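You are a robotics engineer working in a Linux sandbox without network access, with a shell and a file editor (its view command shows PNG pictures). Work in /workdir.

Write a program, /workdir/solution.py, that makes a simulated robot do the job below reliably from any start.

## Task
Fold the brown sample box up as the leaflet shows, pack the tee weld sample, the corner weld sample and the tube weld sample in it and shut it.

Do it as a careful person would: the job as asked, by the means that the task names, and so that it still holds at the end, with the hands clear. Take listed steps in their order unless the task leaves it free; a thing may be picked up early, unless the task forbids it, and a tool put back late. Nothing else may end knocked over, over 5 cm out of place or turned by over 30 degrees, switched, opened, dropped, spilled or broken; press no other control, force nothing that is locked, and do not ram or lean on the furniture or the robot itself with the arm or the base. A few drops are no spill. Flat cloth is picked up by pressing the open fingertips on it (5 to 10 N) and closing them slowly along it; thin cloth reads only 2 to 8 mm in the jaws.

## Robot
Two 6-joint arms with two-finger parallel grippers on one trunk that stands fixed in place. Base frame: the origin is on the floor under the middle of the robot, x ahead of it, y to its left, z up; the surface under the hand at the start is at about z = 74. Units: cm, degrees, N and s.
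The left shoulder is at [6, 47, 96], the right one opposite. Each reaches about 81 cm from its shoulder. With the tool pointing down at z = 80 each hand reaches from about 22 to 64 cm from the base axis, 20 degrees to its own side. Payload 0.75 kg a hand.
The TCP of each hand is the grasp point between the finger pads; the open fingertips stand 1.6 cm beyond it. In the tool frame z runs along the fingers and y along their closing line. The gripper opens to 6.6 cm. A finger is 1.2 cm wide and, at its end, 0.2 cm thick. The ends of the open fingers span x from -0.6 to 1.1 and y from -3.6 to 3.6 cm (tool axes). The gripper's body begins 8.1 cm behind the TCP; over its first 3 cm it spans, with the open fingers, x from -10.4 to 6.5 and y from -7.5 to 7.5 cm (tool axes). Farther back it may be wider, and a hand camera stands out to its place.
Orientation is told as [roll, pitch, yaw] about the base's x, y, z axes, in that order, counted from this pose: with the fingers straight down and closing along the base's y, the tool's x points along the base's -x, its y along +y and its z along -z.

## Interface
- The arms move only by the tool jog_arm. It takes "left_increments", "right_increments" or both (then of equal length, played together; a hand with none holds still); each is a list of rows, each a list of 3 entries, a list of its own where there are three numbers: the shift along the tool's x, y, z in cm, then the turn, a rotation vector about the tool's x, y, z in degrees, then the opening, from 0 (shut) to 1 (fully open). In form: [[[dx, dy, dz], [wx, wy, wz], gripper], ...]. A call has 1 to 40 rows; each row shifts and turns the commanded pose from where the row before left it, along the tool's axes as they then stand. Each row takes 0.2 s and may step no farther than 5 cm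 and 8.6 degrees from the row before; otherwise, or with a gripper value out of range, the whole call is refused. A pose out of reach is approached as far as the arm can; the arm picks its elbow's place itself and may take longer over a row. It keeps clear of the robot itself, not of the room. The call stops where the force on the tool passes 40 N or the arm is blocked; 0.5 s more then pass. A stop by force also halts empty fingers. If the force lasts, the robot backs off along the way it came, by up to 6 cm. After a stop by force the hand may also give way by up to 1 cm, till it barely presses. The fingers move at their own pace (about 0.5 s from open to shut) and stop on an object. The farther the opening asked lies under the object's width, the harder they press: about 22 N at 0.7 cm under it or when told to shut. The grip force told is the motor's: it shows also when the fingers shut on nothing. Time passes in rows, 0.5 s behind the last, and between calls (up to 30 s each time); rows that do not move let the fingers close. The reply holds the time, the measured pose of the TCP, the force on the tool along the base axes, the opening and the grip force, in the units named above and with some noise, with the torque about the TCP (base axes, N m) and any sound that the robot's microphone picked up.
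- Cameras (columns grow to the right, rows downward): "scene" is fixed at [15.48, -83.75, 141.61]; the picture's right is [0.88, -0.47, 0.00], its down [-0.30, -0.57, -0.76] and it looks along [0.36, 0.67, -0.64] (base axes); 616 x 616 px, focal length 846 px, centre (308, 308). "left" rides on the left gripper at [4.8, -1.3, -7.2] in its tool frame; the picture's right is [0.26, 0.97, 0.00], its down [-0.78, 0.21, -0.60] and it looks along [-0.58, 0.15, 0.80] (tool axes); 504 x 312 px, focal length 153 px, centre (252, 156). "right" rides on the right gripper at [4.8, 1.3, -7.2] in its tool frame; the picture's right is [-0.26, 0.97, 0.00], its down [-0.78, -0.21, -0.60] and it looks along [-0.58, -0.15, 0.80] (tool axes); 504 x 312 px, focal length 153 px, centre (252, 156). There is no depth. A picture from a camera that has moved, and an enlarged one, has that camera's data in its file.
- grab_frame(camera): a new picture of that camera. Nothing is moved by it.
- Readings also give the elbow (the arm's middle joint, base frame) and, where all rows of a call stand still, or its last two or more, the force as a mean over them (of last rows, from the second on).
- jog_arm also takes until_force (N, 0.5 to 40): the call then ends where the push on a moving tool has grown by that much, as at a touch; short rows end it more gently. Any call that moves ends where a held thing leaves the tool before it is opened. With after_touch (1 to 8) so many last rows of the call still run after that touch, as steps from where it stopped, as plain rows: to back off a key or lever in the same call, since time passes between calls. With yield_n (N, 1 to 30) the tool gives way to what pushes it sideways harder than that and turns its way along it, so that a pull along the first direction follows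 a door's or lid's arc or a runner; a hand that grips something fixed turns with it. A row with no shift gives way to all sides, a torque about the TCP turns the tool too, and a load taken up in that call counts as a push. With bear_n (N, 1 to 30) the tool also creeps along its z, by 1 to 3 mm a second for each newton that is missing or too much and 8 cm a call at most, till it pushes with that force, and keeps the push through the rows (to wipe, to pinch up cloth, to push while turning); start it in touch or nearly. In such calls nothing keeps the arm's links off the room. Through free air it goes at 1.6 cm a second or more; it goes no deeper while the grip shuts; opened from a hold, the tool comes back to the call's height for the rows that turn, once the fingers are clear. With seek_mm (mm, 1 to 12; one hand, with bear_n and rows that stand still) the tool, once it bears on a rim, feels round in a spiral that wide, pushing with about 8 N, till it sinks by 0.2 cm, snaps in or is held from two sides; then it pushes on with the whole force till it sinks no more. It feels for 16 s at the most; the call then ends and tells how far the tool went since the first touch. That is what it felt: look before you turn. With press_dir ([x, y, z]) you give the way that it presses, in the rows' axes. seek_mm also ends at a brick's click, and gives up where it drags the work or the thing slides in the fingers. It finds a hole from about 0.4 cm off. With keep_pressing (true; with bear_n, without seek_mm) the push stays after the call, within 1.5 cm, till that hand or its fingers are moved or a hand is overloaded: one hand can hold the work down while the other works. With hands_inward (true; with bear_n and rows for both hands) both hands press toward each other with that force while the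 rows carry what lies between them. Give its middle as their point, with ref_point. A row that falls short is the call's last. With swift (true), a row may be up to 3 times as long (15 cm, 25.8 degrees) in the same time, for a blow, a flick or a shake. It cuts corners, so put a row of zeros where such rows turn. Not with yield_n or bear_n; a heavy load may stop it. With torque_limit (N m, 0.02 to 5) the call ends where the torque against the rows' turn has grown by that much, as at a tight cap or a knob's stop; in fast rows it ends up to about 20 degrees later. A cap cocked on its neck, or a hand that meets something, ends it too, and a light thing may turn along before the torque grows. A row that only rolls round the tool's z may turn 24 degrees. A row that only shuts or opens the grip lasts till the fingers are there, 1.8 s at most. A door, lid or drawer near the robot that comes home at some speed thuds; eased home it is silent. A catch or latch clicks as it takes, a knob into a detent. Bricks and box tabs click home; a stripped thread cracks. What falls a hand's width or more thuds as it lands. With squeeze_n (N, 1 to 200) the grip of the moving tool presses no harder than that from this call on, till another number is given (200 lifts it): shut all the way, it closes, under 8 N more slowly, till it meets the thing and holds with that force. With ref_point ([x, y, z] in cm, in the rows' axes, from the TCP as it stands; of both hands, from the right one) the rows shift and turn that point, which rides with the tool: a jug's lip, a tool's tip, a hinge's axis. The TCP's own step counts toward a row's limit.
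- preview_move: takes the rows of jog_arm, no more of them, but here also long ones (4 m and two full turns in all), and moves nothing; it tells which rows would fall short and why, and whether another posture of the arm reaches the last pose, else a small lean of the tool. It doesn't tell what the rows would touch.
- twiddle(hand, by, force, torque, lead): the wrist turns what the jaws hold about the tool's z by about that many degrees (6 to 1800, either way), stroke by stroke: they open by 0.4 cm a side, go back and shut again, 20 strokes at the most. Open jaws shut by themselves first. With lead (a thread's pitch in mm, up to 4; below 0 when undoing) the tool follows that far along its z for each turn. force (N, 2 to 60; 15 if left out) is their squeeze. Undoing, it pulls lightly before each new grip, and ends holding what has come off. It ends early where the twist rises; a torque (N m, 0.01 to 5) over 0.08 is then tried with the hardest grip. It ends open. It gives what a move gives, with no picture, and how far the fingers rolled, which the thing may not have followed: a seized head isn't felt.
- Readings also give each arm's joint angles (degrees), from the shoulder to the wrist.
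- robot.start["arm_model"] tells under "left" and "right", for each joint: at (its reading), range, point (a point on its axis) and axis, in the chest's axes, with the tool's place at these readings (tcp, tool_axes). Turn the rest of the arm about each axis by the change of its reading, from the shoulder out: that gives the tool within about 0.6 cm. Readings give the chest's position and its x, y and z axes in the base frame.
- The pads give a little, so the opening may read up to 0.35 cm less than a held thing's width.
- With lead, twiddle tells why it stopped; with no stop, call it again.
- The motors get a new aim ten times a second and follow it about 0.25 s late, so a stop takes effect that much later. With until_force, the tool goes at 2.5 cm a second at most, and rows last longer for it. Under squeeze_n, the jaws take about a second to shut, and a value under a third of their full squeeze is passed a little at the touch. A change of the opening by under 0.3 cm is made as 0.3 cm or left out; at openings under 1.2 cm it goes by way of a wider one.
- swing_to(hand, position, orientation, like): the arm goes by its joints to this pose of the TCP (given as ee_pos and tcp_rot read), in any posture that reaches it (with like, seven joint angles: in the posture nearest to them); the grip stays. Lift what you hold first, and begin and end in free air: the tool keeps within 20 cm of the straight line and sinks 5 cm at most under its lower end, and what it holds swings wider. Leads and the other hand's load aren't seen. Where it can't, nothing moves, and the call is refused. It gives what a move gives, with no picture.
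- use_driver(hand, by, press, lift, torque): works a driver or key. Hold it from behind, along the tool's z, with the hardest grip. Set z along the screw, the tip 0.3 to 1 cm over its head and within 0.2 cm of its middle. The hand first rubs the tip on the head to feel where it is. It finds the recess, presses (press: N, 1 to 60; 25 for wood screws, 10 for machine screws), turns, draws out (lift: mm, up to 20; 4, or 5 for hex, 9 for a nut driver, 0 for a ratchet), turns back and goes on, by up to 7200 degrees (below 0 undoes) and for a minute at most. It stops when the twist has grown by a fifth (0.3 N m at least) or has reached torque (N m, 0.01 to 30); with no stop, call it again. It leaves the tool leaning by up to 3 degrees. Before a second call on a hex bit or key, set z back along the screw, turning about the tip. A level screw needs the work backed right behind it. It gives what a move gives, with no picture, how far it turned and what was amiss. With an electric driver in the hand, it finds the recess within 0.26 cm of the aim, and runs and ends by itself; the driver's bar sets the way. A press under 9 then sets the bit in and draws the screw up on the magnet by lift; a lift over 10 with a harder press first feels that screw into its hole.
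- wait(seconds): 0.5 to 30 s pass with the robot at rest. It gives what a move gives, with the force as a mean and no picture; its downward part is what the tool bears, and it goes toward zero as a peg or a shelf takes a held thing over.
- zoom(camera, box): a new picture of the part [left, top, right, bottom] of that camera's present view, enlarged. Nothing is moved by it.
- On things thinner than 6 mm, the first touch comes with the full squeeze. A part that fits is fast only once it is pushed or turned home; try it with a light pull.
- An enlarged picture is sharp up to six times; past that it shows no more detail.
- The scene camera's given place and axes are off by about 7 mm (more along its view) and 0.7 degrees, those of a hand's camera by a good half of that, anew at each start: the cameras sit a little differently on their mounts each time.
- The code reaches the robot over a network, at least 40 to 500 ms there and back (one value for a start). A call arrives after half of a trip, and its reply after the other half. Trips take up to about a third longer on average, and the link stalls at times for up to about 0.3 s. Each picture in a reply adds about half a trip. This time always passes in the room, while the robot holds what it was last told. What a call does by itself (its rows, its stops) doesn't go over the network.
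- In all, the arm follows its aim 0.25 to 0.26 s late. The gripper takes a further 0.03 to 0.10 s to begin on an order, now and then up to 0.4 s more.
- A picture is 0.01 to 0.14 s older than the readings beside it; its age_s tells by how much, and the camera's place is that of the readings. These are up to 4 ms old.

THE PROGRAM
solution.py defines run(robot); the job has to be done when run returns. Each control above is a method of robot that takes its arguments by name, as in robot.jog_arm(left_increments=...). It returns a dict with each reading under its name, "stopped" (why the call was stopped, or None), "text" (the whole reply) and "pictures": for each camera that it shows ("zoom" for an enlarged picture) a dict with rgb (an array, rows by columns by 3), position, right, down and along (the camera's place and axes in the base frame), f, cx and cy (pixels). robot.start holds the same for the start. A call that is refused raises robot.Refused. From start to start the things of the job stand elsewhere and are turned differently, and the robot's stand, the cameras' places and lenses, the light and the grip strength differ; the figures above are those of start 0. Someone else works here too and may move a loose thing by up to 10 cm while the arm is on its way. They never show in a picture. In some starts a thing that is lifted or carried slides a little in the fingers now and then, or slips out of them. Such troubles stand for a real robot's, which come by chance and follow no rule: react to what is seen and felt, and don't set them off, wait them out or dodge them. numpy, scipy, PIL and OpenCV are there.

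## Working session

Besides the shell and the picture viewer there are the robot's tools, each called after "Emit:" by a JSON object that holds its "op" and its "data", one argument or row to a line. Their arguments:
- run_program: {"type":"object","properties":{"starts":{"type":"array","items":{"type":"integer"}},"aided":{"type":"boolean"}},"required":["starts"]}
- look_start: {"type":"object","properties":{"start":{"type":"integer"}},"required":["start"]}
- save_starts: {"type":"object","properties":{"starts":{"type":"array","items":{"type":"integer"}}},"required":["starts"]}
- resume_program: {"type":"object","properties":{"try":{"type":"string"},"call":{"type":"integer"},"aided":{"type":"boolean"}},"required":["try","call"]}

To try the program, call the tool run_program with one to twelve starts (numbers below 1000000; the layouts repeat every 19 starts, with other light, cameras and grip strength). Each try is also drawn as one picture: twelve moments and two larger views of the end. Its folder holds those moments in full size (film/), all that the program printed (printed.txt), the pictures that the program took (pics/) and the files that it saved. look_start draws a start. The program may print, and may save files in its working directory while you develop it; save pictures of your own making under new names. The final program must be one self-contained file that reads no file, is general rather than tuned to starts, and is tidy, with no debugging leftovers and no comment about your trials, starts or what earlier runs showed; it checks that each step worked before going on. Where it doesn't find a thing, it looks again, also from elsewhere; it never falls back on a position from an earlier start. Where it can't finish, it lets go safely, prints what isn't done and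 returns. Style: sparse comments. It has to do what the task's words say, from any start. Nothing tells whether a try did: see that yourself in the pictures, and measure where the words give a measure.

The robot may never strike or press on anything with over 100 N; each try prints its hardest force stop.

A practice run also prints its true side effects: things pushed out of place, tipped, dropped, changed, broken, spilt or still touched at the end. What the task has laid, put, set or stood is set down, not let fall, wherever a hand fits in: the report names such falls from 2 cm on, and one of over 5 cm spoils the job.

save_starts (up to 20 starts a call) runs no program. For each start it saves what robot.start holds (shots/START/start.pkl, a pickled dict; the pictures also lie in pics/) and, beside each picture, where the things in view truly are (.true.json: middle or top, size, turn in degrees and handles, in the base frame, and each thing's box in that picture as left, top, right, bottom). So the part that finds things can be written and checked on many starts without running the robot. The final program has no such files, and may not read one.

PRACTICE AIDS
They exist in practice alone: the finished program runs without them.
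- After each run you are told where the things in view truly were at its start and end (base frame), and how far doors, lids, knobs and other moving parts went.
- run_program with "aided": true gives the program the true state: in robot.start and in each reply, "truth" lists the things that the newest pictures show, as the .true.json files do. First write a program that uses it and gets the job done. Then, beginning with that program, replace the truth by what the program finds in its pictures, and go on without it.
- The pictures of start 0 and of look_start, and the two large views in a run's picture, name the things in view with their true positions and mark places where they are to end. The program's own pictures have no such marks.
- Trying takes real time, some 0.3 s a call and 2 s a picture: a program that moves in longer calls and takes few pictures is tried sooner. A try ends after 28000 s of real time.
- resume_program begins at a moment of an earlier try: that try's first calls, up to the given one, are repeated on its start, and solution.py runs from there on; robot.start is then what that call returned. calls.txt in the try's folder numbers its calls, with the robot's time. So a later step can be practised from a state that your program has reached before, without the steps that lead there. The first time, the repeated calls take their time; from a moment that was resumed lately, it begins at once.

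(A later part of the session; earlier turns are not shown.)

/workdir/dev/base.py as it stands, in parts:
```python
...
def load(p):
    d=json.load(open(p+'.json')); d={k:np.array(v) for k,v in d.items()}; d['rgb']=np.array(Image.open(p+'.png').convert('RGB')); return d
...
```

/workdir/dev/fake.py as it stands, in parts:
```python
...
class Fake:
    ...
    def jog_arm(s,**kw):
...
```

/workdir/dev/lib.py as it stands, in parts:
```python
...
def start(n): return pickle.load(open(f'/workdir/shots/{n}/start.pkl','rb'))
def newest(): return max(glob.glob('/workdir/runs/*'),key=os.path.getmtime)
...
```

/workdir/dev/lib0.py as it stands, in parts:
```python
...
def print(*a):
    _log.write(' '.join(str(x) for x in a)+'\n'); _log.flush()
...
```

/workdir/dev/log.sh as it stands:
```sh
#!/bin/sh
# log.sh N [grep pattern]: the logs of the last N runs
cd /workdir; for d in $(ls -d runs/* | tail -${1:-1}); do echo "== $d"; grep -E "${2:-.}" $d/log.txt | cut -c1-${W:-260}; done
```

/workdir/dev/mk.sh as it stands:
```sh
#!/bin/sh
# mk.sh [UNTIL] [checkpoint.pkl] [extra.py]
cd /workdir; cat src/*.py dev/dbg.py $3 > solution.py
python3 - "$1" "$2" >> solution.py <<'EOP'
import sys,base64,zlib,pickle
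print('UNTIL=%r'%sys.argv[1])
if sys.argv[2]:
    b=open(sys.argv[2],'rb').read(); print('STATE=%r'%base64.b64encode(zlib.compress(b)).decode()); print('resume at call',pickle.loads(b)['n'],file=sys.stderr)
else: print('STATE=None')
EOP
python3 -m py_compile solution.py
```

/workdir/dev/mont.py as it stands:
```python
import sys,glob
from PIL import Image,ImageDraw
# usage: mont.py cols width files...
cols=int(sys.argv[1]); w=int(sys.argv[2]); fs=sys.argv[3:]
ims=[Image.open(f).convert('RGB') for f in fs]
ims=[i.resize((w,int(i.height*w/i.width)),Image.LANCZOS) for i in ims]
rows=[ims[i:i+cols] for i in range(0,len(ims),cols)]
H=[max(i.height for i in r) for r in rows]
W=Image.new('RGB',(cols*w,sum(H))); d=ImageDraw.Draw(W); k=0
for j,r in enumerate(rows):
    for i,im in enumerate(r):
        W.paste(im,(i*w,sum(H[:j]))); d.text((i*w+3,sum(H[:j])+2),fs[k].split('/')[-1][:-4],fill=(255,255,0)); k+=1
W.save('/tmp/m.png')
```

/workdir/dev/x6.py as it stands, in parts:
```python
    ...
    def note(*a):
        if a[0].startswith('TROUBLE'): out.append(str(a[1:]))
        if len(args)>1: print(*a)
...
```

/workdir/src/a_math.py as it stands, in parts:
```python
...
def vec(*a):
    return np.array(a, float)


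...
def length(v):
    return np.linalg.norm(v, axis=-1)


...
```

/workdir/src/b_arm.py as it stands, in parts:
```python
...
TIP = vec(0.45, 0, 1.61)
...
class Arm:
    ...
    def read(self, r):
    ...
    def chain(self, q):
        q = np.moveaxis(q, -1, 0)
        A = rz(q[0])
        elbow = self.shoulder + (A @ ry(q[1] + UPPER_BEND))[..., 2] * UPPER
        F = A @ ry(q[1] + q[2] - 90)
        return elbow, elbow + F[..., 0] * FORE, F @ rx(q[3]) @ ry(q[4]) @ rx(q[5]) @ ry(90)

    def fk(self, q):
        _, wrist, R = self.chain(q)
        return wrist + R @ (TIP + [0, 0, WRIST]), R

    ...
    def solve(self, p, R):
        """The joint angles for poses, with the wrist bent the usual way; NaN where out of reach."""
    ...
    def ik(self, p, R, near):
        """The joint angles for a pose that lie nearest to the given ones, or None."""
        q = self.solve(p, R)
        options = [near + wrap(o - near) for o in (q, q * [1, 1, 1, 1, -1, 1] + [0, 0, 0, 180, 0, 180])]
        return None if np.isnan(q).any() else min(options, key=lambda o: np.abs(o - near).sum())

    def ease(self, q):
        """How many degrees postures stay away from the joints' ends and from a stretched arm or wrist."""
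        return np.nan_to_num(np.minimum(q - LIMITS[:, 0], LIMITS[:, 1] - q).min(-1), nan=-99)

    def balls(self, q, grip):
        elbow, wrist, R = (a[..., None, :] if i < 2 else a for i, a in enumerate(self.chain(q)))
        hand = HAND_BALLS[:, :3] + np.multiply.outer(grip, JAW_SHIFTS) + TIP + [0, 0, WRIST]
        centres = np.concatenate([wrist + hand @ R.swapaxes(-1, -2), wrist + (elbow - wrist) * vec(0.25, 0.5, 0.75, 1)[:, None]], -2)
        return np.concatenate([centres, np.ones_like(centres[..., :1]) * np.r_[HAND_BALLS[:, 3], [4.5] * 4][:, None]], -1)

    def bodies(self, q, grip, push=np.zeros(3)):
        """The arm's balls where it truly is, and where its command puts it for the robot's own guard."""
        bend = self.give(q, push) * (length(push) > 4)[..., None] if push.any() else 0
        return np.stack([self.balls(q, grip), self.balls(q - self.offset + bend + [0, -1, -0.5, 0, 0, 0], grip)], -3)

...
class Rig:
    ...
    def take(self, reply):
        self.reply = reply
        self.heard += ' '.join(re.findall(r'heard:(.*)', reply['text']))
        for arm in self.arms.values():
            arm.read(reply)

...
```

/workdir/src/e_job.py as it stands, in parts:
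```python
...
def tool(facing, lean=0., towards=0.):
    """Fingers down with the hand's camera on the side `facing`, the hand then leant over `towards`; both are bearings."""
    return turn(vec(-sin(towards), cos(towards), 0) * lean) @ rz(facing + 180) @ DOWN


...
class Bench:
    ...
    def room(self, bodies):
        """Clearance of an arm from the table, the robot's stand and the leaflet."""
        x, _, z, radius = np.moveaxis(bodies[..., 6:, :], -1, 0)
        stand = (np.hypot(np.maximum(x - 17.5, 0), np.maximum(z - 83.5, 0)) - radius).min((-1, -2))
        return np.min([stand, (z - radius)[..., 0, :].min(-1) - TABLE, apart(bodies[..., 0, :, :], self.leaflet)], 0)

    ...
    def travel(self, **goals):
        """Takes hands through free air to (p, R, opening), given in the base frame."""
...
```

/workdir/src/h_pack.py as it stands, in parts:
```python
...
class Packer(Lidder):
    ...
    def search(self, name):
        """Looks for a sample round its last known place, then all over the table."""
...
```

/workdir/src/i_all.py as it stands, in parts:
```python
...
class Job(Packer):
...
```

```bash
cd /workdir && for n in 8 2; do echo == $n; cut -c1-170 runs/078_start$n/log.txt | grep -v 'sample?' | grep -vE '^(place|  gap|  look|calib)' | head -60; done; sed -n '514,517p;524,526p' runs/078_start13/calls.txt | cut -c1-300
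```

```text
== 8
leaflet [  0.96  63.5   17.    74.   -33.  ]
survey 8 0.0
  spotted #21 t=27 tee [ 39.6  24.4 144. ] err[  0.   -0.4 179. ] corner [23.4 19.7 96. ] err[-0.3 -0.3 -3. ] tube [ 62.6 -18.6  58. ] err[-0.1 -0.6 -1. ]
CHECKPOINT survey #21 t=27 real 63
STEP put the tee sample aside 0
transfer tee ('left', (((-19.808518347364203), (27.806698585744563), (179.64656534450825)), 0, (0, 0), []))
  spotted #25 t=44 tee [ 39.5  24.5 144. ] err[ -0.1  -0.3 179. ]
TROUBLE put the tee sample aside the tee sample is not in the jaws
  snap #28 t=49  [ 35.9  -4.1 -35.6] err[-0.3 -0.3 -0.6]
STEP put the tee sample aside 1
transfer tee ('left', (((-19.870252438757475), (27.766839586427228), (179.7227921127327)), 0, (0, 0), []))
  spotted #37 t=60 tee [ 41.9  32.4 142. ] err[ -0.2  -0.4 179. ]
CHECKPOINT cleared #37 t=60 real 100
STEP bring the box within reach 0
drag ['left', 'right'] [ 37.5  -5.  -42. ]
survey 7 0.0
CHECKPOINT prepare #71 t=102 real 162
STEP fold a side up 0
share ((2.8971676985948296), 'right', (Plane((9.15), -1, 10),), ((-6, 0), 40, -60, 315))
table 0.02 0.5 edge [3.86 0.02]
  snap #83 t=121 lifted rs=0/4 [ 37.8  -4.7 -39.7] err[-0.2 -0.3  0.3]
  snap #87 t=130 peak 167.87 6 rs=0/5 [ 37.8  -4.7 -39.7] err[-0.2 -0.3  0.3]
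STEP fold a side up 1
share ((2.8971676985948296), 'right', (Plane((9.15), -1, 10),), ((-6, 0), 40, -60, 315))
table -0.04 0.5 edge [3.72 0.  ]
  snap #103 t=160 lifted rs=4/87 rfe=-2/0 rbe=-2/0 [ 37.7  -4.7 -40.2] err[-0.3 -0.4 -0.2]
  snap #111 t=174 peak 153.63 14 rs=4/156 rfe=-2/-62 rbe=-2/-62 [ 37.7  -4.7 -40.2] err[-0.3 -0.4 -0.2]
STEP fold a side up 0
share ((1.6640059676674148), 'left', (Plane((-9.15), 1, 0),), ((3, 0), 40, -30, 45))
table 0.06 0.5 edge [4.1  0.06]
  STOP 129 stopped in row 5 (right hand): the force on the tool passed its limit at 40 N (the readings are from after the stop); th
TROUBLE fold a side up a hand was stopped: stopped in row 5 (right hand): the force on the tool passed its limit at 40 N (the readings are from after the stop); the comma
  snap #130 t=214  ls=0/4 rs=89/87 rfe=-36/-32 rbe=-34/-32 [ 37.8  -5.2 -40.3] err[-1.   0.1  0.7]
STEP fold a side up 1
share ((1.9865637789851787), 'left', (Plane((-9.15), -1, 10),), ((3, 0), 40, -30, 45))
table 0.14 0.5 edge [4.04 0.13]
  STOP 146 stopped in row 6 (right hand): the force on the tool passed its limit at 40 N (the readings are from after the stop); th
TROUBLE fold a side up a hand was stopped: stopped in row 6 (right hand): the force on the tool passed its limit at 40 N (the readings are from after the stop); the comma
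  snap #147 t=236  ls=4/4 rs=84/87 rfe=-35/-32 rbe=-34/-32 [ 38.4  -6.3 -41.3] err[-0.6 -0.2  0.7]
drag ['left', 'right'] [ 37.5  -5.  -42. ]
STEP fold a side up 2
share ((1.891170121793473), 'left', (Plane((-9.15), -1, 10),), ((3, 0), 40, -30, 45))
table 0.13 0.5 edge [4.05 0.11]
  STOP 175 stopped in row 6 (right hand): the force on the tool passed its limit at 40 N (the readings are from after the stop); th
TROUBLE fold a side up a hand was stopped: stopped in row 6 (right hand): the force on the tool passed its limit at 40 N (the readings are from after the stop); the comma
  snap #176 t=269  ls=5/4 rs=85/87 rfe=-35/-32 rbe=-34/-32 [ 37.5  -5.6 -41.3] err[-0.8 -0.2  0.7]
STEP fold a side up 3
share ((2.1061078524273906), 'left', (Plane((-9.15), -1, 10),), ((3, 0), 40, -30, 45))
table 0.13 0.5 edge [3.94 0.12]
  STOP 192 stopped in row 6 (right hand): the force on the tool passed its limit at 40 N (the readings are from after the stop); th
TROUBLE fold a side up a hand was stopped: stopped in row 6 (right hand): the force on the tool passed its limit at 40 N (the readings are from after the stop); the comma
  snap #193 t=291  ls=5/5 rs=82/87 rfe=-34/-32 rbe=-33/-32 [ 38.1  -6.6 -42.6] err[-0.8 -0.1  1.4]
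GAVE UP could not fold a side up
  snap #200 t=298  ls=6/5 rs=82/87 lfe=1/0 rfe=-33/-32 rbe=-32/-32 [ 38.7  -7.  -43.8] err[-0.2 -0.5  0.2]
== 2
leaflet [  0.8  64.   24.5  74.  -42. ]
survey 8 0.0
  spotted #21 t=29 tee [24.5  7.6 22. ] err[ 0.5  0.  -2. ] tube [ 65.1 -14.5  28. ] err[  0.2  -0.7 180. ] corner [35.9 26.3 72. ] err[ 0.8 -0.2 -2. ]
CHECKPOINT survey #21 t=29 real 65
STEP put the tee sample aside 0
transfer tee ('left', (((-26.114178351333653), (18.896511777840963), (42.59133118980728)), 0, (-15, 0), []))
  spotted #25 t=48 tee [24.5  7.6 22. ] err[ 0.5  0.  -2. ]
  spotted #34 t=65 tee [26.9 24.  22. ] err[ 0.7 -0.1 -1. ]
CHECKPOINT cleared #34 t=65 real 98
STEP bring the box within reach 0
drag ['left', 'right'] [ 37.5  -5.  -42. ]
drag ['left', 'right'] [ 37.5  -5.  -42. ]
drag ['left', 'right'] [ 37.5  -5.  -42. ]
drag ['left', 'right'] [ 37.5  -5.  -42. ]
survey 8 0.0
CHECKPOINT prepare #107 t=147 real 216
STEP fold a side up 0
share ((2.8971676985948296), 'right', (Plane((9.15), -1, 10),), ((-6, 0), 40, -60, 315))
table 0.03 0.5 edge [3.95 0.03]
  snap #119 t=168 lifted rs=0/3 [ 37.4  -4.4 -40.1] err[ 0.2  0.  -1.1]
  snap #126 t=181 peak 155.01 12 rs=0/158 rfe=0/-68 rbe=0/-68 [ 37.3  -4.4 -40.1] err[ 0.1 -0.1 -1.1]
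STEP fold a side up 0
share ((1.528878235064777), 'left', (Plane((-9.15), 1, 0),), ((3, 0), 40, -30, 45))
table -0.07 0.5 edge [ 3.86 -0.06]
  snap #145 t=223 lifted rs=93/88 rfe=-34/-33 rbe=-37/-33 [ 37.8  -5.7 -40.3] err[ 0.  -0.5 -0.3]
  snap #149 t=232 peak 162.1 6 ls=0/3 rs=93/88 rfe=-34/-33 rbe=-37/-33 [ 38.   -5.9 -40.3] err[-0.  -0.5 -0.3]
STEP fold a side up 1
share ((1.5734286038277483), 'left', (Plane((-9.15), 1, 0),), ((3, 0), 40, -30, 45))
table -0.03 0.5 edge [ 3.85 -0.07]
  STOP 164 stopped in row 2 (right hand): the force on the tool passed its limit at 40 N (the readings are from after the stop); th
TROUBLE fold a side up a hand was stopped: stopped in row 2 (right hand): the force on the tool passed its limit at 40 N (the readings are from after the stop); the comma
  snap #165 t=263  ls=5/6 rs=93/88 lfe=3/-0 rfe=-34/-33 lbe=-1/0 rbe=-37/-33 [ 38.3  -5.9 -40.5] err[-0.1  0.1 -0.5]
drag ['left', 'right'] [ 37.5  -5.  -42. ]
STEP fold a side up 2
share ((1.6768289071744116), 'left', (Plane((-9.15), 1, 0),), ((3, 0), 40, -30, 45))
table -0.05 0.5 edge [ 3.85 -0.07]
  snap #196 t=306 lifted ls=6/48 rs=92/88 lfe=2/-0 rfe=-34/-33 rbe=-36/-33 [ 38.5  -6.8 -41.6] err[ 0.  -0.6  0.4]
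  snap #202 t=318 peak 150.33 10 ls=6/153 rs=92/88 lfe=2/-51 rfe=-34/-33 lbe=-0/-51 rbe=-36/-33 [ 38.6  -6.8 -41.6] err[ 0.1 -0.5  0.4]
CHECKPOINT sides #208 t=338 real 401
STEP fold an ear in 0
share ((3.0), 'left', (1, 15), ((6, -9), 12, -90, 0))
  snap #218 t=356 flat ls=96/93 rs=91/88 lfe=-35/-35 rfe=-31/-33 lbe=-35/-1 rbe=-37/-33 fw=0/-2 bw=0/-2 [ 37.2  -8.1 -42.9] err[-0.7  3.2 10.1] TILT 31
TROUBLE fold an ear in the box is not to be seen as it should be
  snap #223 t=360  ls=96/93 rs=91/88 lfe=-35/-35 rfe=-31/-33 lbe=90/-6 rbe=-37/-33 fw=0/-2 bw=0/-1 [ 37.2  -8.2 -42.9] err[-1.   3.3 12.1] TILT 31
TROUBLE fold an ear in the hands cannot drag the blank
  snap #230 t=371  ls=95/93 rs=90/88 lfe=-36/-35 rfe=-33/-33 lbe=90/-6 rbe=-36/-33 fw=0/-2 [ 38.5 -11.7 -57.4] err[ 0.1 -0.3 -0.4] TILT 1
TROUBLE fold an ear in the hands cannot drag the blank
  snap #235 t=374  ls=94/93 rs=88/88 lfe=-36/-35 rfe=-33/-33 lbe=90/-6 rbe=-35/-33 fw=0/-2 [ 38.5 -11.7 -57.4] err[ 0.1 -0.3 -0.4] TILT 1
TROUBLE fold an ear in the hands cannot drag the blank
  snap #240 t=376  ls=94/93 rs=88/88 lfe=-36/-35 rfe=-32/-33 lbe=90/-6 rbe=-35/-33 fw=0/-2 [ 38.5 -11.7 -57.4] err[ 0.1 -0.3 -0.4] TILT 1
TROUBLE fold an ear in the hands cannot drag the blank
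  snap #245 t=379  ls=94/93 rs=88/88 lfe=-37/-35 rfe=-32/-33 lbe=90/-6 rbe=-35/-33 fw=0/-2 [ 38.5 -11.7 -57.4] err[ 0.1 -0.3 -0.4] TILT 1
GAVE UP could not fold an ear in
  snap #250 t=381  ls=94/93 rs=88/88 lfe=-37/-35 rfe=-32/-33 lbe=90/-6 rbe=-35/-33 fw=0/-2 [ 38.5 -11.7 -57.4] err[ 0.1 -0.3 -0.4] TILT 1
514 974.4 s jog_arm
515 976.0 s jog_arm
516 982.8 s jog_arm
517 983.2 s zoom
524 994.0 s grab_frame
525 996.8 s jog_arm
526 997.2 s zoom
```

View /workdir/runs/078_start13/film.png

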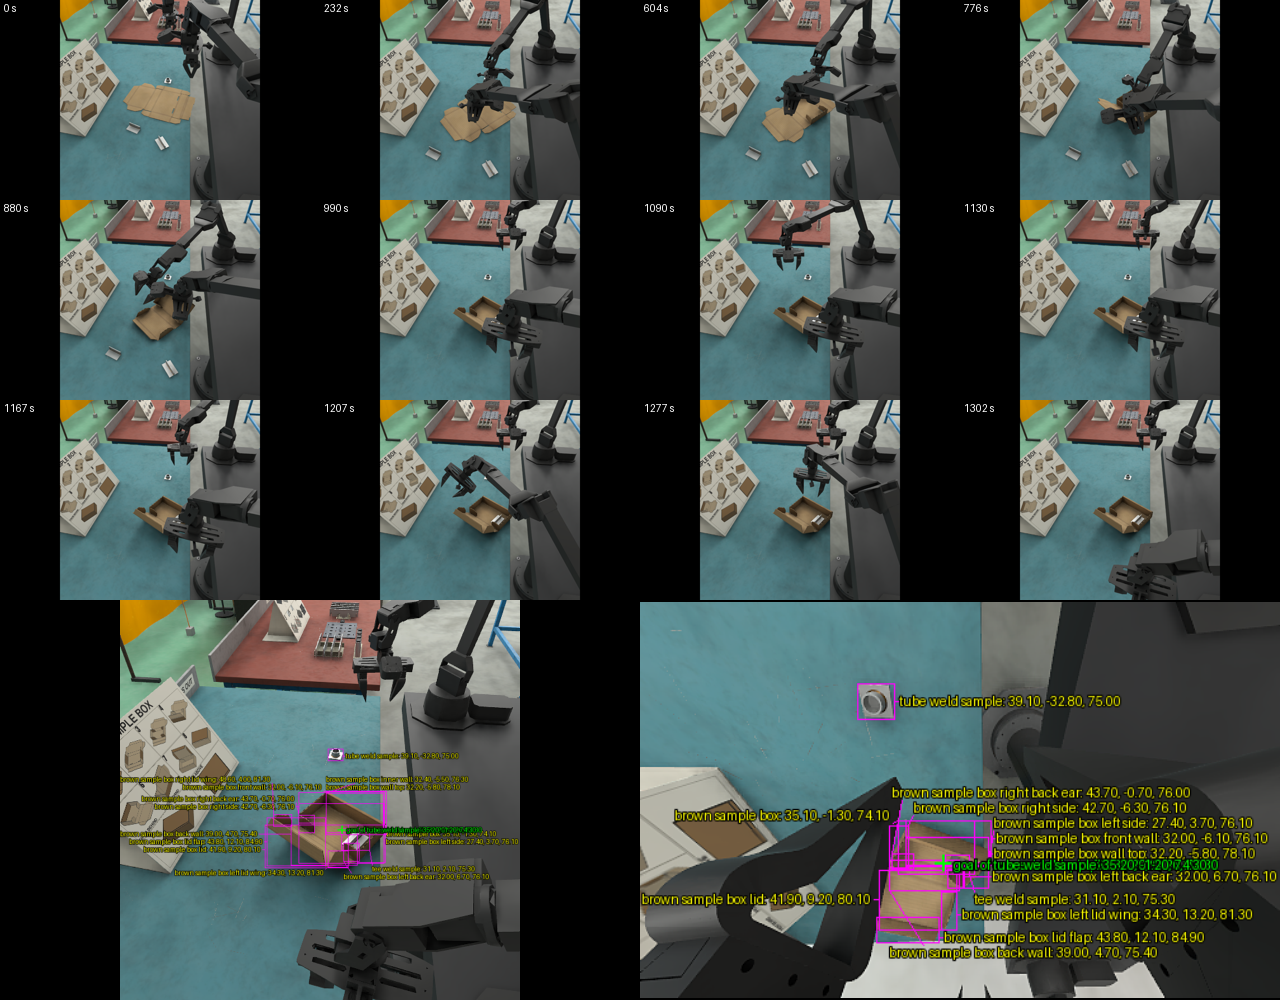

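```bash
cd /workdir && cat > dev/y1.py <<'E'
def run(robot):
    rig=Rig(robot); out=[]
    def prev(h,qs):
        a=rig[h]; a.cmd=a.told; rows=a.rows([(P-Q@TIP,Q,1.) for P,Q in map(a.fk,qs)]); a.cmd=a.told
        return robot.preview_move(**{h+'_increments':rows})['text']
    h='right'; a=rig[h]; q0=a.q.copy(); note(q0)
    for q5 in range(-165,166,15):
        qa=q0.copy(); qa[0]=0; qa[1]=-10; qa[2]=90; qa[4]=50; qb=qa.copy(); qb[5]=q5
        qs=list(np.linspace(q0,qa,4)[1:])+list(np.linspace(qa,qb,6)[1:])+[np.r_[qb[:4],q4,q5] for q4 in range(60,124,3)]
        t=prev(h,qs); m=re.search(r'row (\d+): ([^;]*)',t)
        note(q5,(qs[int(m.group(1))-1].round(0),m.group(2)) if m else 'free', t[:700] if q5 in(0,-165) else '')
    # what a shortfall does to the command
    qa=q0.copy(); qb=q0.copy(); qb[4]=135
    qs=list(np.linspace(q0,qb,12)[1:]); rows=a.rows([(P-Q@TIP,Q,1.) for P,Q in map(a.fk,qs)])
    r=robot.jog_arm(right_increments=rows); note(r['text'][:900]); rig.take(r); note(a.q)
    rows=a.rows([(P-Q@TIP,Q,1.) for P,Q in map(a.fk,qs[::-1][1:]+[q0])])
    r=robot.jog_arm(right_increments=rows); note(r['text'][:500]); rig.take(r); note(a.q,q0)
E
dev/mk.sh "" "" dev/y1.py
```

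```text
(no output)
```

Emit:
{"op": "run_program", "data": {
  "starts": [0],
  "aided": true
}}

```text
start 0: the program ran to its end; ended at 7 s after 25 calls; force stops 0; side effects: none; picture: runs/079_start0/film.png
truly, at the start (base frame, cm): brown sample box middle [51.7, -21.9, 74.1], turned 146.0 degrees; tee weld sample middle [28.5, -13.5, 75.0], turned 110.0 degrees; brown sample box inside top [51.6, -22.1, 74.3], turned 146.0 degrees; corner weld sample middle [38.0, 8.0, 75.0], turned 0.0 degrees; tube weld sample middle [26.1, -36.3, 75.0], turned -33.0 degrees; brown sample box lid flap middle [39.8, -39.7, 74.1], turned to 0.0 degrees (shut 90.0, open 0.0); brown sample box lid middle [43.5, -34.1, 74.1], turned to -0.0 degrees (shut 90.0, open 0.0); brown sample box left lid wing middle [51.7, -40.0, 74.1], turned to 0.0 degrees (shut 90.0, open 0.0); brown sample box back wall middle [47.4, -28.3, 74.1], turned to -0.0 degrees (shut 90.0, open 0.0); brown sample box right lid wing middle [35.0, -28.7, 74.1], turned to 0.0 degrees (shut 90.0, open 0.0); brown sample box left back ear middle [56.7, -34.4, 74.1], turned to 0.0 degrees (shut 90.0, open 0.0); brown sample box right front ear middle [46.8, -9.3, 74.1], turned to -0.0 degrees (shut 90.0, open 0.0); brown sample box right back ear middle [38.3, -22.0, 74.1], turned to 0.0 degrees (shut 90.0, open 0.0); brown sample box right side middle [42.5, -15.7, 74.1], turned to 0.0 degrees (shut 90.0, open 0.0); brown sample box left side middle [60.9, -28.1, 74.1], turned to 0.0 degrees (shut 90.0, open 0.0); brown sample box front wall middle [56.0, -15.6, 74.1], turned to -0.0 degrees (shut 90.0, open 0.0)
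truly, at the end (base frame, cm): brown sample box middle [51.7, -21.9, 74.1], turned 146.0 degrees; tee weld sample middle [28.5, -13.5, 75.0], turned 110.0 degrees; brown sample box inside top [51.6, -22.1, 74.3], turned 146.0 degrees; corner weld sample middle [38.0, 8.0, 75.0], turned 0.0 degrees; tube weld sample middle [26.1, -36.3, 75.0], turned -33.0 degrees; brown sample box lid middle [43.5, -34.1, 74.1], turned to -0.0 degrees (shut 90.0, open 0.0); brown sample box lid flap middle [39.8, -39.7, 74.1], turned to 0.0 degrees (shut 90.0, open 0.0); brown sample box left lid wing middle [51.7, -40.0, 74.1], turned to 0.0 degrees (shut 90.0, open 0.0); brown sample box back wall middle [47.4, -28.3, 74.1], turned to -0.0 degrees (shut 90.0, open 0.0); brown sample box left back ear middle [56.7, -34.4, 74.1], turned to 0.0 degrees (shut 90.0, open 0.0); brown sample box right lid wing middle [35.0, -28.7, 74.1], turned to 0.0 degrees (shut 90.0, open 0.0); brown sample box right front ear middle [46.8, -9.3, 74.1], turned to -0.0 degrees (shut 90.0, open 0.0); brown sample box right side middle [42.5, -15.7, 74.1], turned to 0.0 degrees (shut 90.0, open 0.0); brown sample box right back ear middle [38.3, -22.0, 74.1], turned to 0.0 degrees (shut 90.0, open 0.0); brown sample box left side middle [60.9, -28.1, 74.1], turned to 0.0 degrees (shut 90.0, open 0.0); brown sample box front wall middle [56.0, -15.6, 74.1], turned to -0.0 degrees (shut 90.0, open 0.0)
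truly, parts that move: brown sample box lid flap turns from 90 (shut) to 0 (open) degrees: 0 at the start, 0 to 0 on the way, 0 at the end; brown sample box lid turns from 90 (shut) to 0 (open) degrees: -0 at the start, -0 to -0 on the way, -0 at the end; brown sample box left lid wing turns from 90 (shut) to 0 (open) degrees: 0 at the start, 0 to 0 on the way, 0 at the end; brown sample box back wall turns from 90 (shut) to 0 (open) degrees: -0 at the start, -0 to -0 on the way, -0 at the end; brown sample box right lid wing turns from 90 (shut) to 0 (open) degrees: 0 at the start, 0 to 0 on the way, 0 at the end; brown sample box left back ear turns from 90 (shut) to 0 (open) degrees: 0 at the start, 0 to 0 on the way, 0 at the end; brown sample box right front ear turns from 90 (shut) to 0 (open) degrees: -0 at the start, -0 to -0 on the way, -0 at the end; brown sample box right back ear turns from 90 (shut) to 0 (open) degrees: 0 at the start, 0 to 0 on the way, 0 at the end
```

```bash
cd /workdir && W=1000 dev/log.sh
```

```text
== runs/079_start0
[11.83  3.21 95.18  0.03 82.73 11.83]
-165 free every row is in reach
-150 free 
-135 free 
-120 free 
-105 free 
-90 free 
-75 free 
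-60 free 
-45 free 
-30 free 
-15 free 
0 free every row is in reach
15 free 
30 free 
45 free 
60 free 
75 free 
90 free 
105 free 
120 free 
135 free 
150 free 
165 free 
clock: 4.4 left_ee_pos: [28.86, -0.07, 99.51] left_tcp_rot: [1.1, 0.6, -0.2] left_wrist_force: [3.8, -5.6, 2.5] left_ft_torque: [0.04, 0.05, -0.01] left_finger_gap: 6.59 left_grip_force: 0.0 left_joint angles: [64.1, 37.4, 0.0, 46.4, 0.1, 97.4, 63.8] left_elbow: [16.02, 26.39, 116.2] right_ee_pos: [29.0, -42.23, 106.81] right_tcp_rot: [-11.3, 42.6, -4.3] right_wrist_force: [0.6, 0.8, -0.4] right_ft_torque: [0.02, -0.2, 0.02] right_finger_gap: 6.59 right_grip_force: 0.0 right_joint angles: [11.9, 3.2, 0.0, 95.2, -0.2, 125.4, 11.6] right_elbow: [13.49, -45.4, 125.59] right hand out of reach, approached as far as the arm can: row 10 (row 10: joint 5 at its end (1 is at the shoulder); short by 1.6 cm and 5.0 degrees) right joints allow a turn about the tool's z of: [160.0, -180.0] chest position: [0.01, 0.01, 96.01] chest axes: [[1.0, 0.0, 0.0], [0.0, 1.0, 0.0], [0.0, 0.0, 1.0]]
[ 11.86   3.21  95.22  -0.24 125.36  11.69]
clock: 7.2 left_ee_pos: [28.86, -0.06, 99.49] left_tcp_rot: [1.1, 0.6, -0.2] left_wrist_force: [3.3, -5.7, 2.6] left_ft_torque: [0.04, 0.08, -0.06] left_finger_gap: 6.59 left_grip_force: 0.1 left_joint angles: [64.1, 37.4, 0.0, 46.5, 0.1, 97.4, 63.8] left_elbow: [16.02, 26.39, 116.2] right_ee_pos: [45.25, -38.77, 101.39] right_tcp_rot: [1.6, -7.9, -0.1] right_wrist_force: [6.1, 1.4, 3.3] right_ft_torque: [-0.13, 0.09, 0.05] right_finger_gap: 6.59 right_grip_force: 0.1 right_joint angles: [11.9, 
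[11.86  3.2  95.35 -0.07 73.39 11.87] [11.83  3.21 95.18  0.03 82.73 11.83]
```

```bash
cd /workdir && cat > dev/y1.py <<'E'
def run(robot):
    j=Job(robot); rig=j.rig; out=[]; rng=np.random.default_rng(1)
    j.travel(right=(vec(35,-60,100),tool(-80),1),left=(vec(40,25,100),tool(0),1))
    h='left'; a=rig[h]; q0=a.ik(a.cmd[0]+a.cmd[1]@TIP,a.cmd[1],a.q)
    def prev(qs):
        c=a.cmd; rows=a.rows([(P-Q@TIP,Q,1.) for P,Q in map(a.fk,qs)]); a.cmd=c
        return robot.preview_move(**{h+'_increments':rows})['text']
    while len(out)<500:
        p=vec(rng.uniform(12,38),rng.uniform(-8,50),rng.uniform(76,102)); R=tool(rng.uniform(0,360),rng.uniform(0,45),rng.uniform(0,360)); q=a.solve(p,R)
        if a.ease(q)<2 or j.room(a.bodies(q,1))<-1: continue
        qs=np.linspace(q0,q,26)[1:]; t=prev(qs); m=re.search(r'row (\d+): ([^;]*)',t)
        out.append((qs,int(m.group(1))-1 if m else None,m.group(2) if m else ''))
        if m and sum(o[1] is not None for o in out)<3: note(t[:600])
    pickle.dump(out,open('prev.pkl','wb'))
E
dev/mk.sh "" "" dev/y1.py
```

```text
(no output)
```

Emit:
{"op": "run_program", "data": {
  "starts": [0]
}}

```text
start 0: the program ran to its end; ended at 43 s after 501 calls; force stops 0; side effects: none; picture: runs/080_start0/film.png
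truly, at the start (base frame, cm): brown sample box middle [51.7, -21.9, 74.1], turned 146.0 degrees; tee weld sample middle [28.5, -13.5, 75.0], turned 110.0 degrees; brown sample box inside top [51.6, -22.1, 74.3], turned 146.0 degrees; corner weld sample middle [38.0, 8.0, 75.0], turned 0.0 degrees; tube weld sample middle [26.1, -36.3, 75.0], turned -33.0 degrees; brown sample box lid flap middle [39.8, -39.7, 74.1], turned to 0.0 degrees (shut 90.0, open 0.0); brown sample box lid middle [43.5, -34.1, 74.1], turned to -0.0 degrees (shut 90.0, open 0.0); brown sample box left lid wing middle [51.7, -40.0, 74.1], turned to 0.0 degrees (shut 90.0, open 0.0); brown sample box back wall middle [47.4, -28.3, 74.1], turned to -0.0 degrees (shut 90.0, open 0.0); brown sample box right lid wing middle [35.0, -28.7, 74.1], turned to 0.0 degrees (shut 90.0, open 0.0); brown sample box left back ear middle [56.7, -34.4, 74.1], turned to 0.0 degrees (shut 90.0, open 0.0); brown sample box right front ear middle [46.8, -9.3, 74.1], turned to -0.0 degrees (shut 90.0, open 0.0); brown sample box right back ear middle [38.3, -22.0, 74.1], turned to 0.0 degrees (shut 90.0, open 0.0); brown sample box right side middle [42.5, -15.7, 74.1], turned to 0.0 degrees (shut 90.0, open 0.0); brown sample box left side middle [60.9, -28.1, 74.1], turned to 0.0 degrees (shut 90.0, open 0.0); brown sample box front wall middle [56.0, -15.6, 74.1], turned to -0.0 degrees (shut 90.0, open 0.0)
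truly, at the end (base frame, cm): brown sample box middle [51.7, -21.9, 74.1], turned 146.0 degrees; tee weld sample middle [28.5, -13.5, 75.0], turned 110.0 degrees; brown sample box inside top [51.6, -22.1, 74.3], turned 146.0 degrees; corner weld sample middle [38.0, 8.0, 75.0], turned 0.0 degrees; tube weld sample middle [26.1, -36.3, 75.0], turned -33.0 degrees; brown sample box lid flap middle [39.8, -39.7, 74.1], turned to 0.0 degrees (shut 90.0, open 0.0); brown sample box left lid wing middle [51.7, -40.0, 74.1], turned to 0.0 degrees (shut 90.0, open 0.0); brown sample box lid middle [43.5, -34.1, 74.1], turned to -0.0 degrees (shut 90.0, open 0.0); brown sample box right lid wing middle [35.0, -28.7, 74.1], turned to 0.0 degrees (shut 90.0, open 0.0); brown sample box back wall middle [47.4, -28.3, 74.1], turned to -0.0 degrees (shut 90.0, open 0.0)
truly, parts that move: brown sample box lid flap turns from 90 (shut) to 0 (open) degrees: 0 at the start, 0 to 0 on the way, 0 at the end; brown sample box lid turns from 90 (shut) to 0 (open) degrees: -0 at the start, -0 to -0 on the way, -0 at the end; brown sample box left lid wing turns from 90 (shut) to 0 (open) degrees: 0 at the start, 0 to 0 on the way, 0 at the end; brown sample box back wall turns from 90 (shut) to 0 (open) degrees: -0 at the start, -0 to -0 on the way, -0 at the end; brown sample box right lid wing turns from 90 (shut) to 0 (open) degrees: 0 at the start, 0 to 0 on the way, 0 at the end; brown sample box left back ear turns from 90 (shut) to 0 (open) degrees: 0 at the start, 0 to 0 on the way, 0 at the end; brown sample box right front ear turns from 90 (shut) to 0 (open) degrees: -0 at the start, -0 to -0 on the way, -0 at the end; brown sample box right back ear turns from 90 (shut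) to 0 (open) degrees: 0 at the start, 0 to 0 on the way, 0 at the end
```

```bash
cd /workdir && W=600 dev/log.sh; cat > dev/y2.py <<'E'
exec(open('/workdir/dev/lib.py').read()); exec(open('/workdir/dev/fake.py').read())
j=Job(Fake(start(0))); a=j.rig['left']; out=pickle.load(open(newest()+'/prev.pkl','rb'))
import collections; print(collections.Counter(o[2] for o in out))
for qs,k,why in [o for o in out if o[1] is not None][:45]:
    q=qs[k]; B=a.balls(q,1); i=(B[:,0]-B[:,3]).argmin(); print(q.round(0),a.fk(q)[0].round(0),'room %.1f'%j.room(a.bodies(q,1)),i,B[i].round(0),why[-12:])
E
python3 dev/y2.py
```

```text
== runs/080_start0
left hand would fall short: row 24, 25 (row 24: the arm would meet the robot's body; short by 0.8 cm and 7.0 degrees; no clear posture reaches the last pose from here; it does with the tool turned by [-13.0, 26.0, -7.0] degrees about the base axes)
left hand would fall short: row 25 (row 25: the arm would meet the robot's body; short by 0.7 cm and 3.0 degrees; no clear posture reaches the last pose from here; it does with the tool turned by [-7.0, 11.0, -7.0] degrees about the base axes)
Counter({'': 435, "the arm would meet the robot's body": 65})
[   9.  -11.  159.  -24.   23. -117.] [27. 46. 80.] room 4.3 17 [  6.  47. 127.   4.] robot's body
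[-93. -27. 161.  42.  43. 154.] [15. 29. 86.] room 7.0 14 [  6.  39. 110.   4.] robot's body
[-54.   5. 133. -19.  41. -76.] [19. 20. 82.] room 6.7 17 [ 11.  40. 125.   4.] robot's body
[-69.  35.  83. -16.  73. -60.] [16.  3. 83.] room 6.7 17 [ 14.  26. 117.   4.] robot's body
[-68.  13. 125.  -5.  32. -74.] [18. 13. 80.] room 4.2 17 [ 11.  35. 124.   4.] robot's body
[-65.  55.  54. -39.  90.  74.] [15. -4. 82.] room 5.3 17 [ 18.  22. 108.   4.] robot's body
[ -13.  -33.  164.  -30.   43. -113.] [19. 36. 85.] room 7.4 17 [ -5.  50. 124.   4.] robot's body
[-55.  13. 127. -41.  41. -17.] [17. 14. 82.] room 4.6 17 [ 13.  37. 124.   4.] robot's body
[ -42.    2.  150.   30.   65. -132.] [20. 47. 83.] room 2.2 17 [ 11.  42. 126.   4.] robot's body
[ -8. -26. 157. -19.  53. -25.] [19. 39. 85.] room 8.9 17 [ -2.  48. 126.   4.] robot's body
[-75.  44.  68.  -1.  71.  83.] [20. -3. 80.] room 4.8 17 [ 13.  23. 113.   4.] robot's body
[-47.  26. 118. -28.  64. -33.] [18. 21. 79.] room 3.7 17 [ 19.  33. 120.   4.] robot's body
[-44.   3. 153.   0.  27. 123.] [20. 34. 77.] room 1.9 17 [ 11.  42. 126.   4.] robot's body
[   6.    5.  140.    0.   72. -110.] [19. 48. 83.] room 8.6 17 [ 15.  48. 125.   4.] robot's body
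[-88.  18. 128.  60.  41.  58.] [20. 12. 81.] room -0.2 17 [  7.  32. 123.   4.] robot's body
[-29. -31. 156.  20.  62.  67.] [20. 47. 87.] room 10.1 17 [ -3.  52. 125.   4.] robot's body
[-11. -16. 161. -69.  37. -91.] [25. 31. 86.] room 4.5 17 [  3.  48. 126.   4.] robot's body
[-33.  -5. 149. -16.  58.  43.] [14. 36. 83.] room 6.1 17 [  9.  45. 126.   4.] robot's body
[-70. -16. 153.   2.  35. 123.] [14. 27. 83.] room 7.6 17 [  5.  49. 126.   4.] robot's body
[-33. -12. 163. -85.  23.  25.] [20. 27. 83.] room 2.7 17 [  6.  47. 127.   4.] robot's body
[  11.  -30.  161.  -17.   51. -137.] [19. 44. 84.] room 8.1 17 [ -3.  45. 125.   4.] robot's body
[ -70.   39.   86.    4.   57. -169.] [23.  2. 77.] room 1.7 17 [ 14.  25. 116.   4.] robot's body
[-14. -52. 159.  -6.  64. 162.] [18. 42. 89.] room 13.3 17 [-13.  52. 119.   4.] robot's body
[-49. -13. 151.   8.  50. -32.] [18. 37. 83.] room 7.0 17 [  5.  48. 127.   4.] robot's body
[-70.  27. 105.   0.  46. 143.] [21.  8. 78.] room 3.1 17 [ 13.  29. 120.   4.] robot's body
[-77.  44.  65.   2.  72.  22.] [19. -4. 82.] room 6.2 17 [ 12.  23. 113.   4.] robot's body
[ -4. -23. 159.   4.  39.  40.] [22. 47. 83.] room 6.5 17 [  0.  47. 126.   4.] robot's body
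[ -1. -34. 159.  -1.  47. -91.] [22. 46. 85.] room 9.6 17 [ -6.  47. 124.   4.] robot's body
[-58. -54. 156.   5.  72. 149.] [14. 39. 91.] room 15.0 17 [ -5.  64. 119.   4.] robot's body
[-74.   7. 129.  20.  47. 116.] [20. 20. 83.] room 6.1 17 [  9.  38. 125.   4.] robot's body
[-50.  15. 125. -15.  57.   2.] [20. 23. 80.] room 5.4 17 [ 15.  37. 123.   4.] robot's body
[ -2.  -8. 143. -16.  78. 121.] [18. 41. 88.] room 9.8 17 [  8.  47. 127.   4.] robot's body
[-59.  12. 127. -52.  27.  94.] [20.  9. 82.] room 4.6 17 [ 12.  37. 124.   4.] robot's body
[-71.  39.  82.  -1.  65.  66.] [21.  3. 79.] room 4.0 17 [ 14.  25. 116.   4.] robot's body
[-74.  36.  84.  -0.  62. -53.] [18.  1. 81.] room 4.5 17 [ 12.  26. 117.   4.] robot's body
[-88. -14. 154.  31.  52. 142.] [16. 31. 84.] room 5.9 17 [  6.  49. 127.   4.] robot's body
[-67.  12. 128.  -2.  39. 128.] [18. 17. 80.] room 4.1 17 [ 11.  36. 124.   4.] robot's body
[-17. -28. 149.   6.  84. 106.] [14. 47. 90.] room 12.6 17 [ -3.  50. 125.   4.] robot's body
[ -79.   18.  111.   19.   58. -161.] [19. 12. 83.] room 5.6 17 [  9.  32. 123.   4.] robot's body
[-60.  16. 132.  15.  22.  49.] [25. 19. 77.] room 0.7 17 [ 13.  35. 123.   4.] robot's body
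[ 33. -33. 148.  -9.  80. -65.] [17. 49. 91.] room 14.9 17 [ -4.  41. 124.   4.] robot's body
[ 27.   9. 152. -39.  40. -18.] [24. 46. 77.] room 0.7 17 [ 16.  52. 125.   4.] robot's body
[-51. -48. 154.   2.  73.  41.] [14. 39. 91.] room 14.7 17 [ -5.  61. 121.   4.] robot's body
[ 67. -44. 147. -30. 109. -19.] [ 16.  44. 100.] room 16.8 17 [ -0.  32. 122.   4.] robot's body
[ -61.  -13.  150.    1.   39. -122.] [16. 29. 83.] room 7.0 17 [  6.  48. 127.   4.] robot's body
```

```bash
cd /workdir && cat > dev/y2.py <<'E'
exec(open('/workdir/dev/lib.py').read()); exec(open('/workdir/dev/fake.py').read())
j=Job(Fake(start(0))); a=j.rig['left']; out=pickle.load(open('/workdir/runs/080_start0/prev.pkl','rb'))
bad=np.array([o[0][o[1]] for o in out if o[1] is not None]); good=np.concatenate([o[0][8:o[1]] for o in out])
def feat(q):
    B=a.balls(q,1)[...,:14,:]; x,y,z,r=np.moveaxis(B,-1,0)
    plat=np.hypot(np.maximum(x-17.5,0),np.maximum(z-83.5,0))-r
    base=np.hypot(np.hypot(x-6,y-47),np.maximum(z-98,0))-r
    el,wr,R=a.chain(q); up=a.shoulder+(el-a.shoulder)[:,None]*np.linspace(0,1,8)[:,None]
    upper=(length(B[:,:,None,:3]-up[:,None])-r[...,None]).min(-1)
    return plat,base,upper
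P,Bs,U=feat(bad); Pg,Bg,Ug=feat(good)
print('good minima per ball plat',Pg.min(0).round(1)); print('base',Bg.min(0).round(1)); print('upper',Ug.min(0).round(1))
for i in np.argsort(-P.min(1))[:30]: print(a.fk(bad[i])[0].round(0),bad[i].round(0),'plat %.1f b%d'%(P[i].min(),P[i].argmin()),'base %.1f b%d'%(Bs[i].min(),Bs[i].argmin()),'upper %.1f b%d'%(U[i].min(),U[i].argmin()))
print(np.sort(P.min(1)).round(1))
E
python3 dev/y2.py
```

```text
good minima per ball plat [ 0.1 -0.4  0.3 -0.6 -0.3 -0.2  2.8  1.   1.8  1.  -0.7  3.5  6.4  9.3]
base [ 6.2  5.4  5.2  6.8  6.   4.6  7.7  7.2  5.8  6.4  3.6  7.5  9.1 11.1]
upper [ 6.5  6.   5.9  7.3  6.4  5.6  8.8  7.3  6.4  6.7  4.7  8.9 10.6 10.7]
[ 16.  44. 100.] [ 67. -44. 147. -30. 109. -19.] plat 15.1 b0 base 4.4 b2 upper 4.8 b2
[14. 48. 95.] [-67. -54. 152.  21. 102. 146.] plat 10.6 b0 base 4.2 b2 upper 4.6 b10
[17. 49. 91.] [ 33. -33. 148.  -9.  80. -65.] plat 7.7 b3 base 5.8 b2 upper 6.0 b2
[14. 39. 91.] [-58. -54. 156.   5.  72. 149.] plat 7.6 b0 base 3.1 b10 upper 4.0 b10
[14. 39. 91.] [-51. -48. 154.   2.  73.  41.] plat 7.5 b3 base 6.0 b5 upper 6.0 b5
[18. 42. 89.] [-14. -52. 159.  -6.  64. 162.] plat 5.8 b3 base 2.3 b10 upper 3.6 b10
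[14. 47. 90.] [-17. -28. 149.   6.  84. 106.] plat 5.7 b0 base 5.0 b5 upper 5.2 b5
[25. 31. 86.] [-11. -16. 161. -69.  37. -91.] plat 4.5 b10 base 7.9 b10 upper 8.9 b10
[18. 41. 88.] [ -2.  -8. 143. -16.  78. 121.] plat 4.5 b0 base 9.7 b5 upper 9.8 b5
[20. 47. 87.] [-29. -31. 156.  20.  62.  67.] plat 4.0 b3 base 5.5 b8 upper 5.7 b8
[27. 46. 80.] [   9.  -11.  159.  -24.   23. -117.] plat 3.7 b2 base 8.9 b10 upper 9.9 b10
[19. 36. 85.] [ -13.  -33.  164.  -30.   43. -113.] plat 2.3 b0 base 4.6 b10 upper 4.9 b10
[24. 38. 76.] [-30.   6. 152.   8.  25. 169.] plat 2.1 b2 base 8.7 b10 upper 10.3 b10
[22. 46. 85.] [ -1. -34. 159.  -1.  47. -91.] plat 2.0 b0 base 6.0 b7 upper 6.0 b7
[19. 48. 83.] [   6.    5.  140.    0.   72. -110.] plat 2.0 b0 base 10.4 b0 upper 12.2 b2
[19. 44. 84.] [  11.  -30.  161.  -17.   51. -137.] plat 1.7 b0 base 2.9 b10 upper 2.8 b10
[19. 39. 85.] [ -8. -26. 157. -19.  53. -25.] plat 1.6 b0 base 8.3 b7 upper 8.3 b7
[22. 47. 83.] [ -4. -23. 159.   4.  39.  40.] plat 1.3 b3 base 9.3 b8 upper 9.5 b8
[15. 29. 86.] [-93. -27. 161.  42.  43. 154.] plat 1.1 b0 base 5.2 b10 upper 5.2 b10
[15. 36. 85.] [-88.  -9. 152.  27.  63.  13.] plat 0.8 b3 base 9.4 b5 upper 10.1 b8
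[20. 47. 83.] [ -42.    2.  150.   30.   65. -132.] plat 0.7 b0 base 9.1 b2 upper 9.5 b7
[21. 38. 83.] [-32. -22. 159.   3.  36. -65.] plat 0.6 b0 base 8.7 b7 upper 8.8 b7
[25. 19. 77.] [-60.  16. 132.  15.  22.  49.] plat 0.5 b5 base 24.4 b8 upper 22.3 b13
[19. 47. 80.] [-14. -12. 160.  13.  39. -19.] plat 0.3 b4 base 7.7 b9 upper 9.6 b9
[24. 46. 77.] [ 27.   9. 152. -39.  40. -18.] plat -0.1 b2 base 11.0 b7 upper 13.5 b7
[14. 27. 83.] [-70. -16. 153.   2.  35. 123.] plat -0.1 b3 base 12.4 b8 upper 12.5 b8
[18. 21. 79.] [-47.  26. 118. -28.  64. -33.] plat -0.2 b0 base 24.5 b2 upper 24.1 b7
[20. 20. 83.] [-74.   7. 129.  20.  47. 116.] plat -0.2 b0 base 21.9 b10 upper 21.4 b10
[21.  3. 79.] [-71.  39.  82.  -1.  65.  66.] plat -0.3 b5 base 40.8 b8 upper 26.4 b13
[20. 27. 83.] [-33. -12. 163. -85.  23.  25.] plat -0.3 b2 base 10.9 b13 upper 10.7 b13
[-1.6 -1.5 -1.5 -1.4 -1.4 -1.4 -1.3 -1.3 -1.1 -0.8 -0.8 -0.8 -0.8 -0.8 -0.8 -0.8 -0.8 -0.7 -0.7 -0.7 -0.7 -0.7 -0.7 -0.7 -0.6 -0.6 -0.6 -0.6 -0.5 -0.5 -0.4 -0.4 -0.4 -0.3 -0.3 -0.3 -0.3 -0.2 -0.2
 -0.1 -0.1  0.3  0.5  0.6  0.7  0.8  1.1  1.3  1.6  1.7  2.   2.   2.1  2.3  3.7  4.   4.5  4.5  5.7  5.8  7.5  7.6  7.7 10.6 15.1]
```

```bash
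cd /workdir && ls runs/078_start8/pics | grep -v json | sed -n '1,200p' | tr '\n' ' ' | cut -c1-1500; sed -n '118,131p' runs/078_start8/calls.txt; ls runs/078_start8/film
```

```text
000_left.png 000_right.png 000_scene.png 001_scene.png 003_left.png 006_left.png 008_left.png 010_left.png 013_right.png 016_right.png 018_right.png 020_right.png 023_scene.png 024_left.png 025_right.png 028_left.png 030_left.png 034_zoom.png 038_left.png 039_right.png 040_scene.png 042_left.png 045_left.png 048_left.png 049_right.png 050_scene.png 058_left.png 059_right.png 061_scene.png 062_scene.png 064_left.png 067_left.png 069_left.png 072_left.png 074_right.png 077_right.png 079_right.png 082_right.png 084_scene.png 085_left.png 086_right.png 089_left.png 090_right.png 091_scene.png 101_zoom.png 106_zoom.png 111_left.png 112_right.png 113_scene.png 115_left.png 116_right.png 117_scene.png 124_zoom.png 133_zoom.png 138_left.png 139_right.png 140_scene.png 143_left.png 144_right.png 145_scene.png 154_zoom.png 158_left.png 159_right.png 160_scene.png 162_left.png 163_right.png 164_scene.png 171_zoom.png 176_left.png 177_right.png 178_scene.png 180_left.png 181_right.png 182_scene.png 188_left.png 189_right.png 190_scene.png 192_left.png 193_right.png 194_scene.png 201_zoom.png 206_left.png 207_right.png 208_scene.png 210_left.png 211_right.png 212_scene.png 219_zoom.png 224_left.png 225_right.png 226_scene.png 227_zoom.png 
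118 196.8 s jog_arm
119 200.9 s jog_arm
120 201.0 s grab_frame
121 201.2 s grab_frame
122 201.4 s grab_frame
123 202.9 s jog_arm
124 205.1 s jog_arm
125 206.3 s jog_arm
126 207.7 s jog_arm
127 209.2 s jog_arm
128 212.2 s jog_arm
129 213.8 s jog_arm
130 213.9 s zoom
131 216.4 s jog_arm
00_0s.png
01_20s.png
02_54s.png
03_71s.png
04_82s.png
05_102s.png
06_146s.png
07_168s.png
08_212s.png
09_244s.png
10_281s.png
11_299s.png
```

```bash
cd /workdir && R=runs/078_start8; python3 dev/mont.py 3 500 $R/pics/101_zoom.png $R/pics/124_zoom.png $R/pics/154_zoom.png $R/pics/171_zoom.png $R/film/08_212s.png runs/078_start2/film/10*.png
```

```text
(no output)
```

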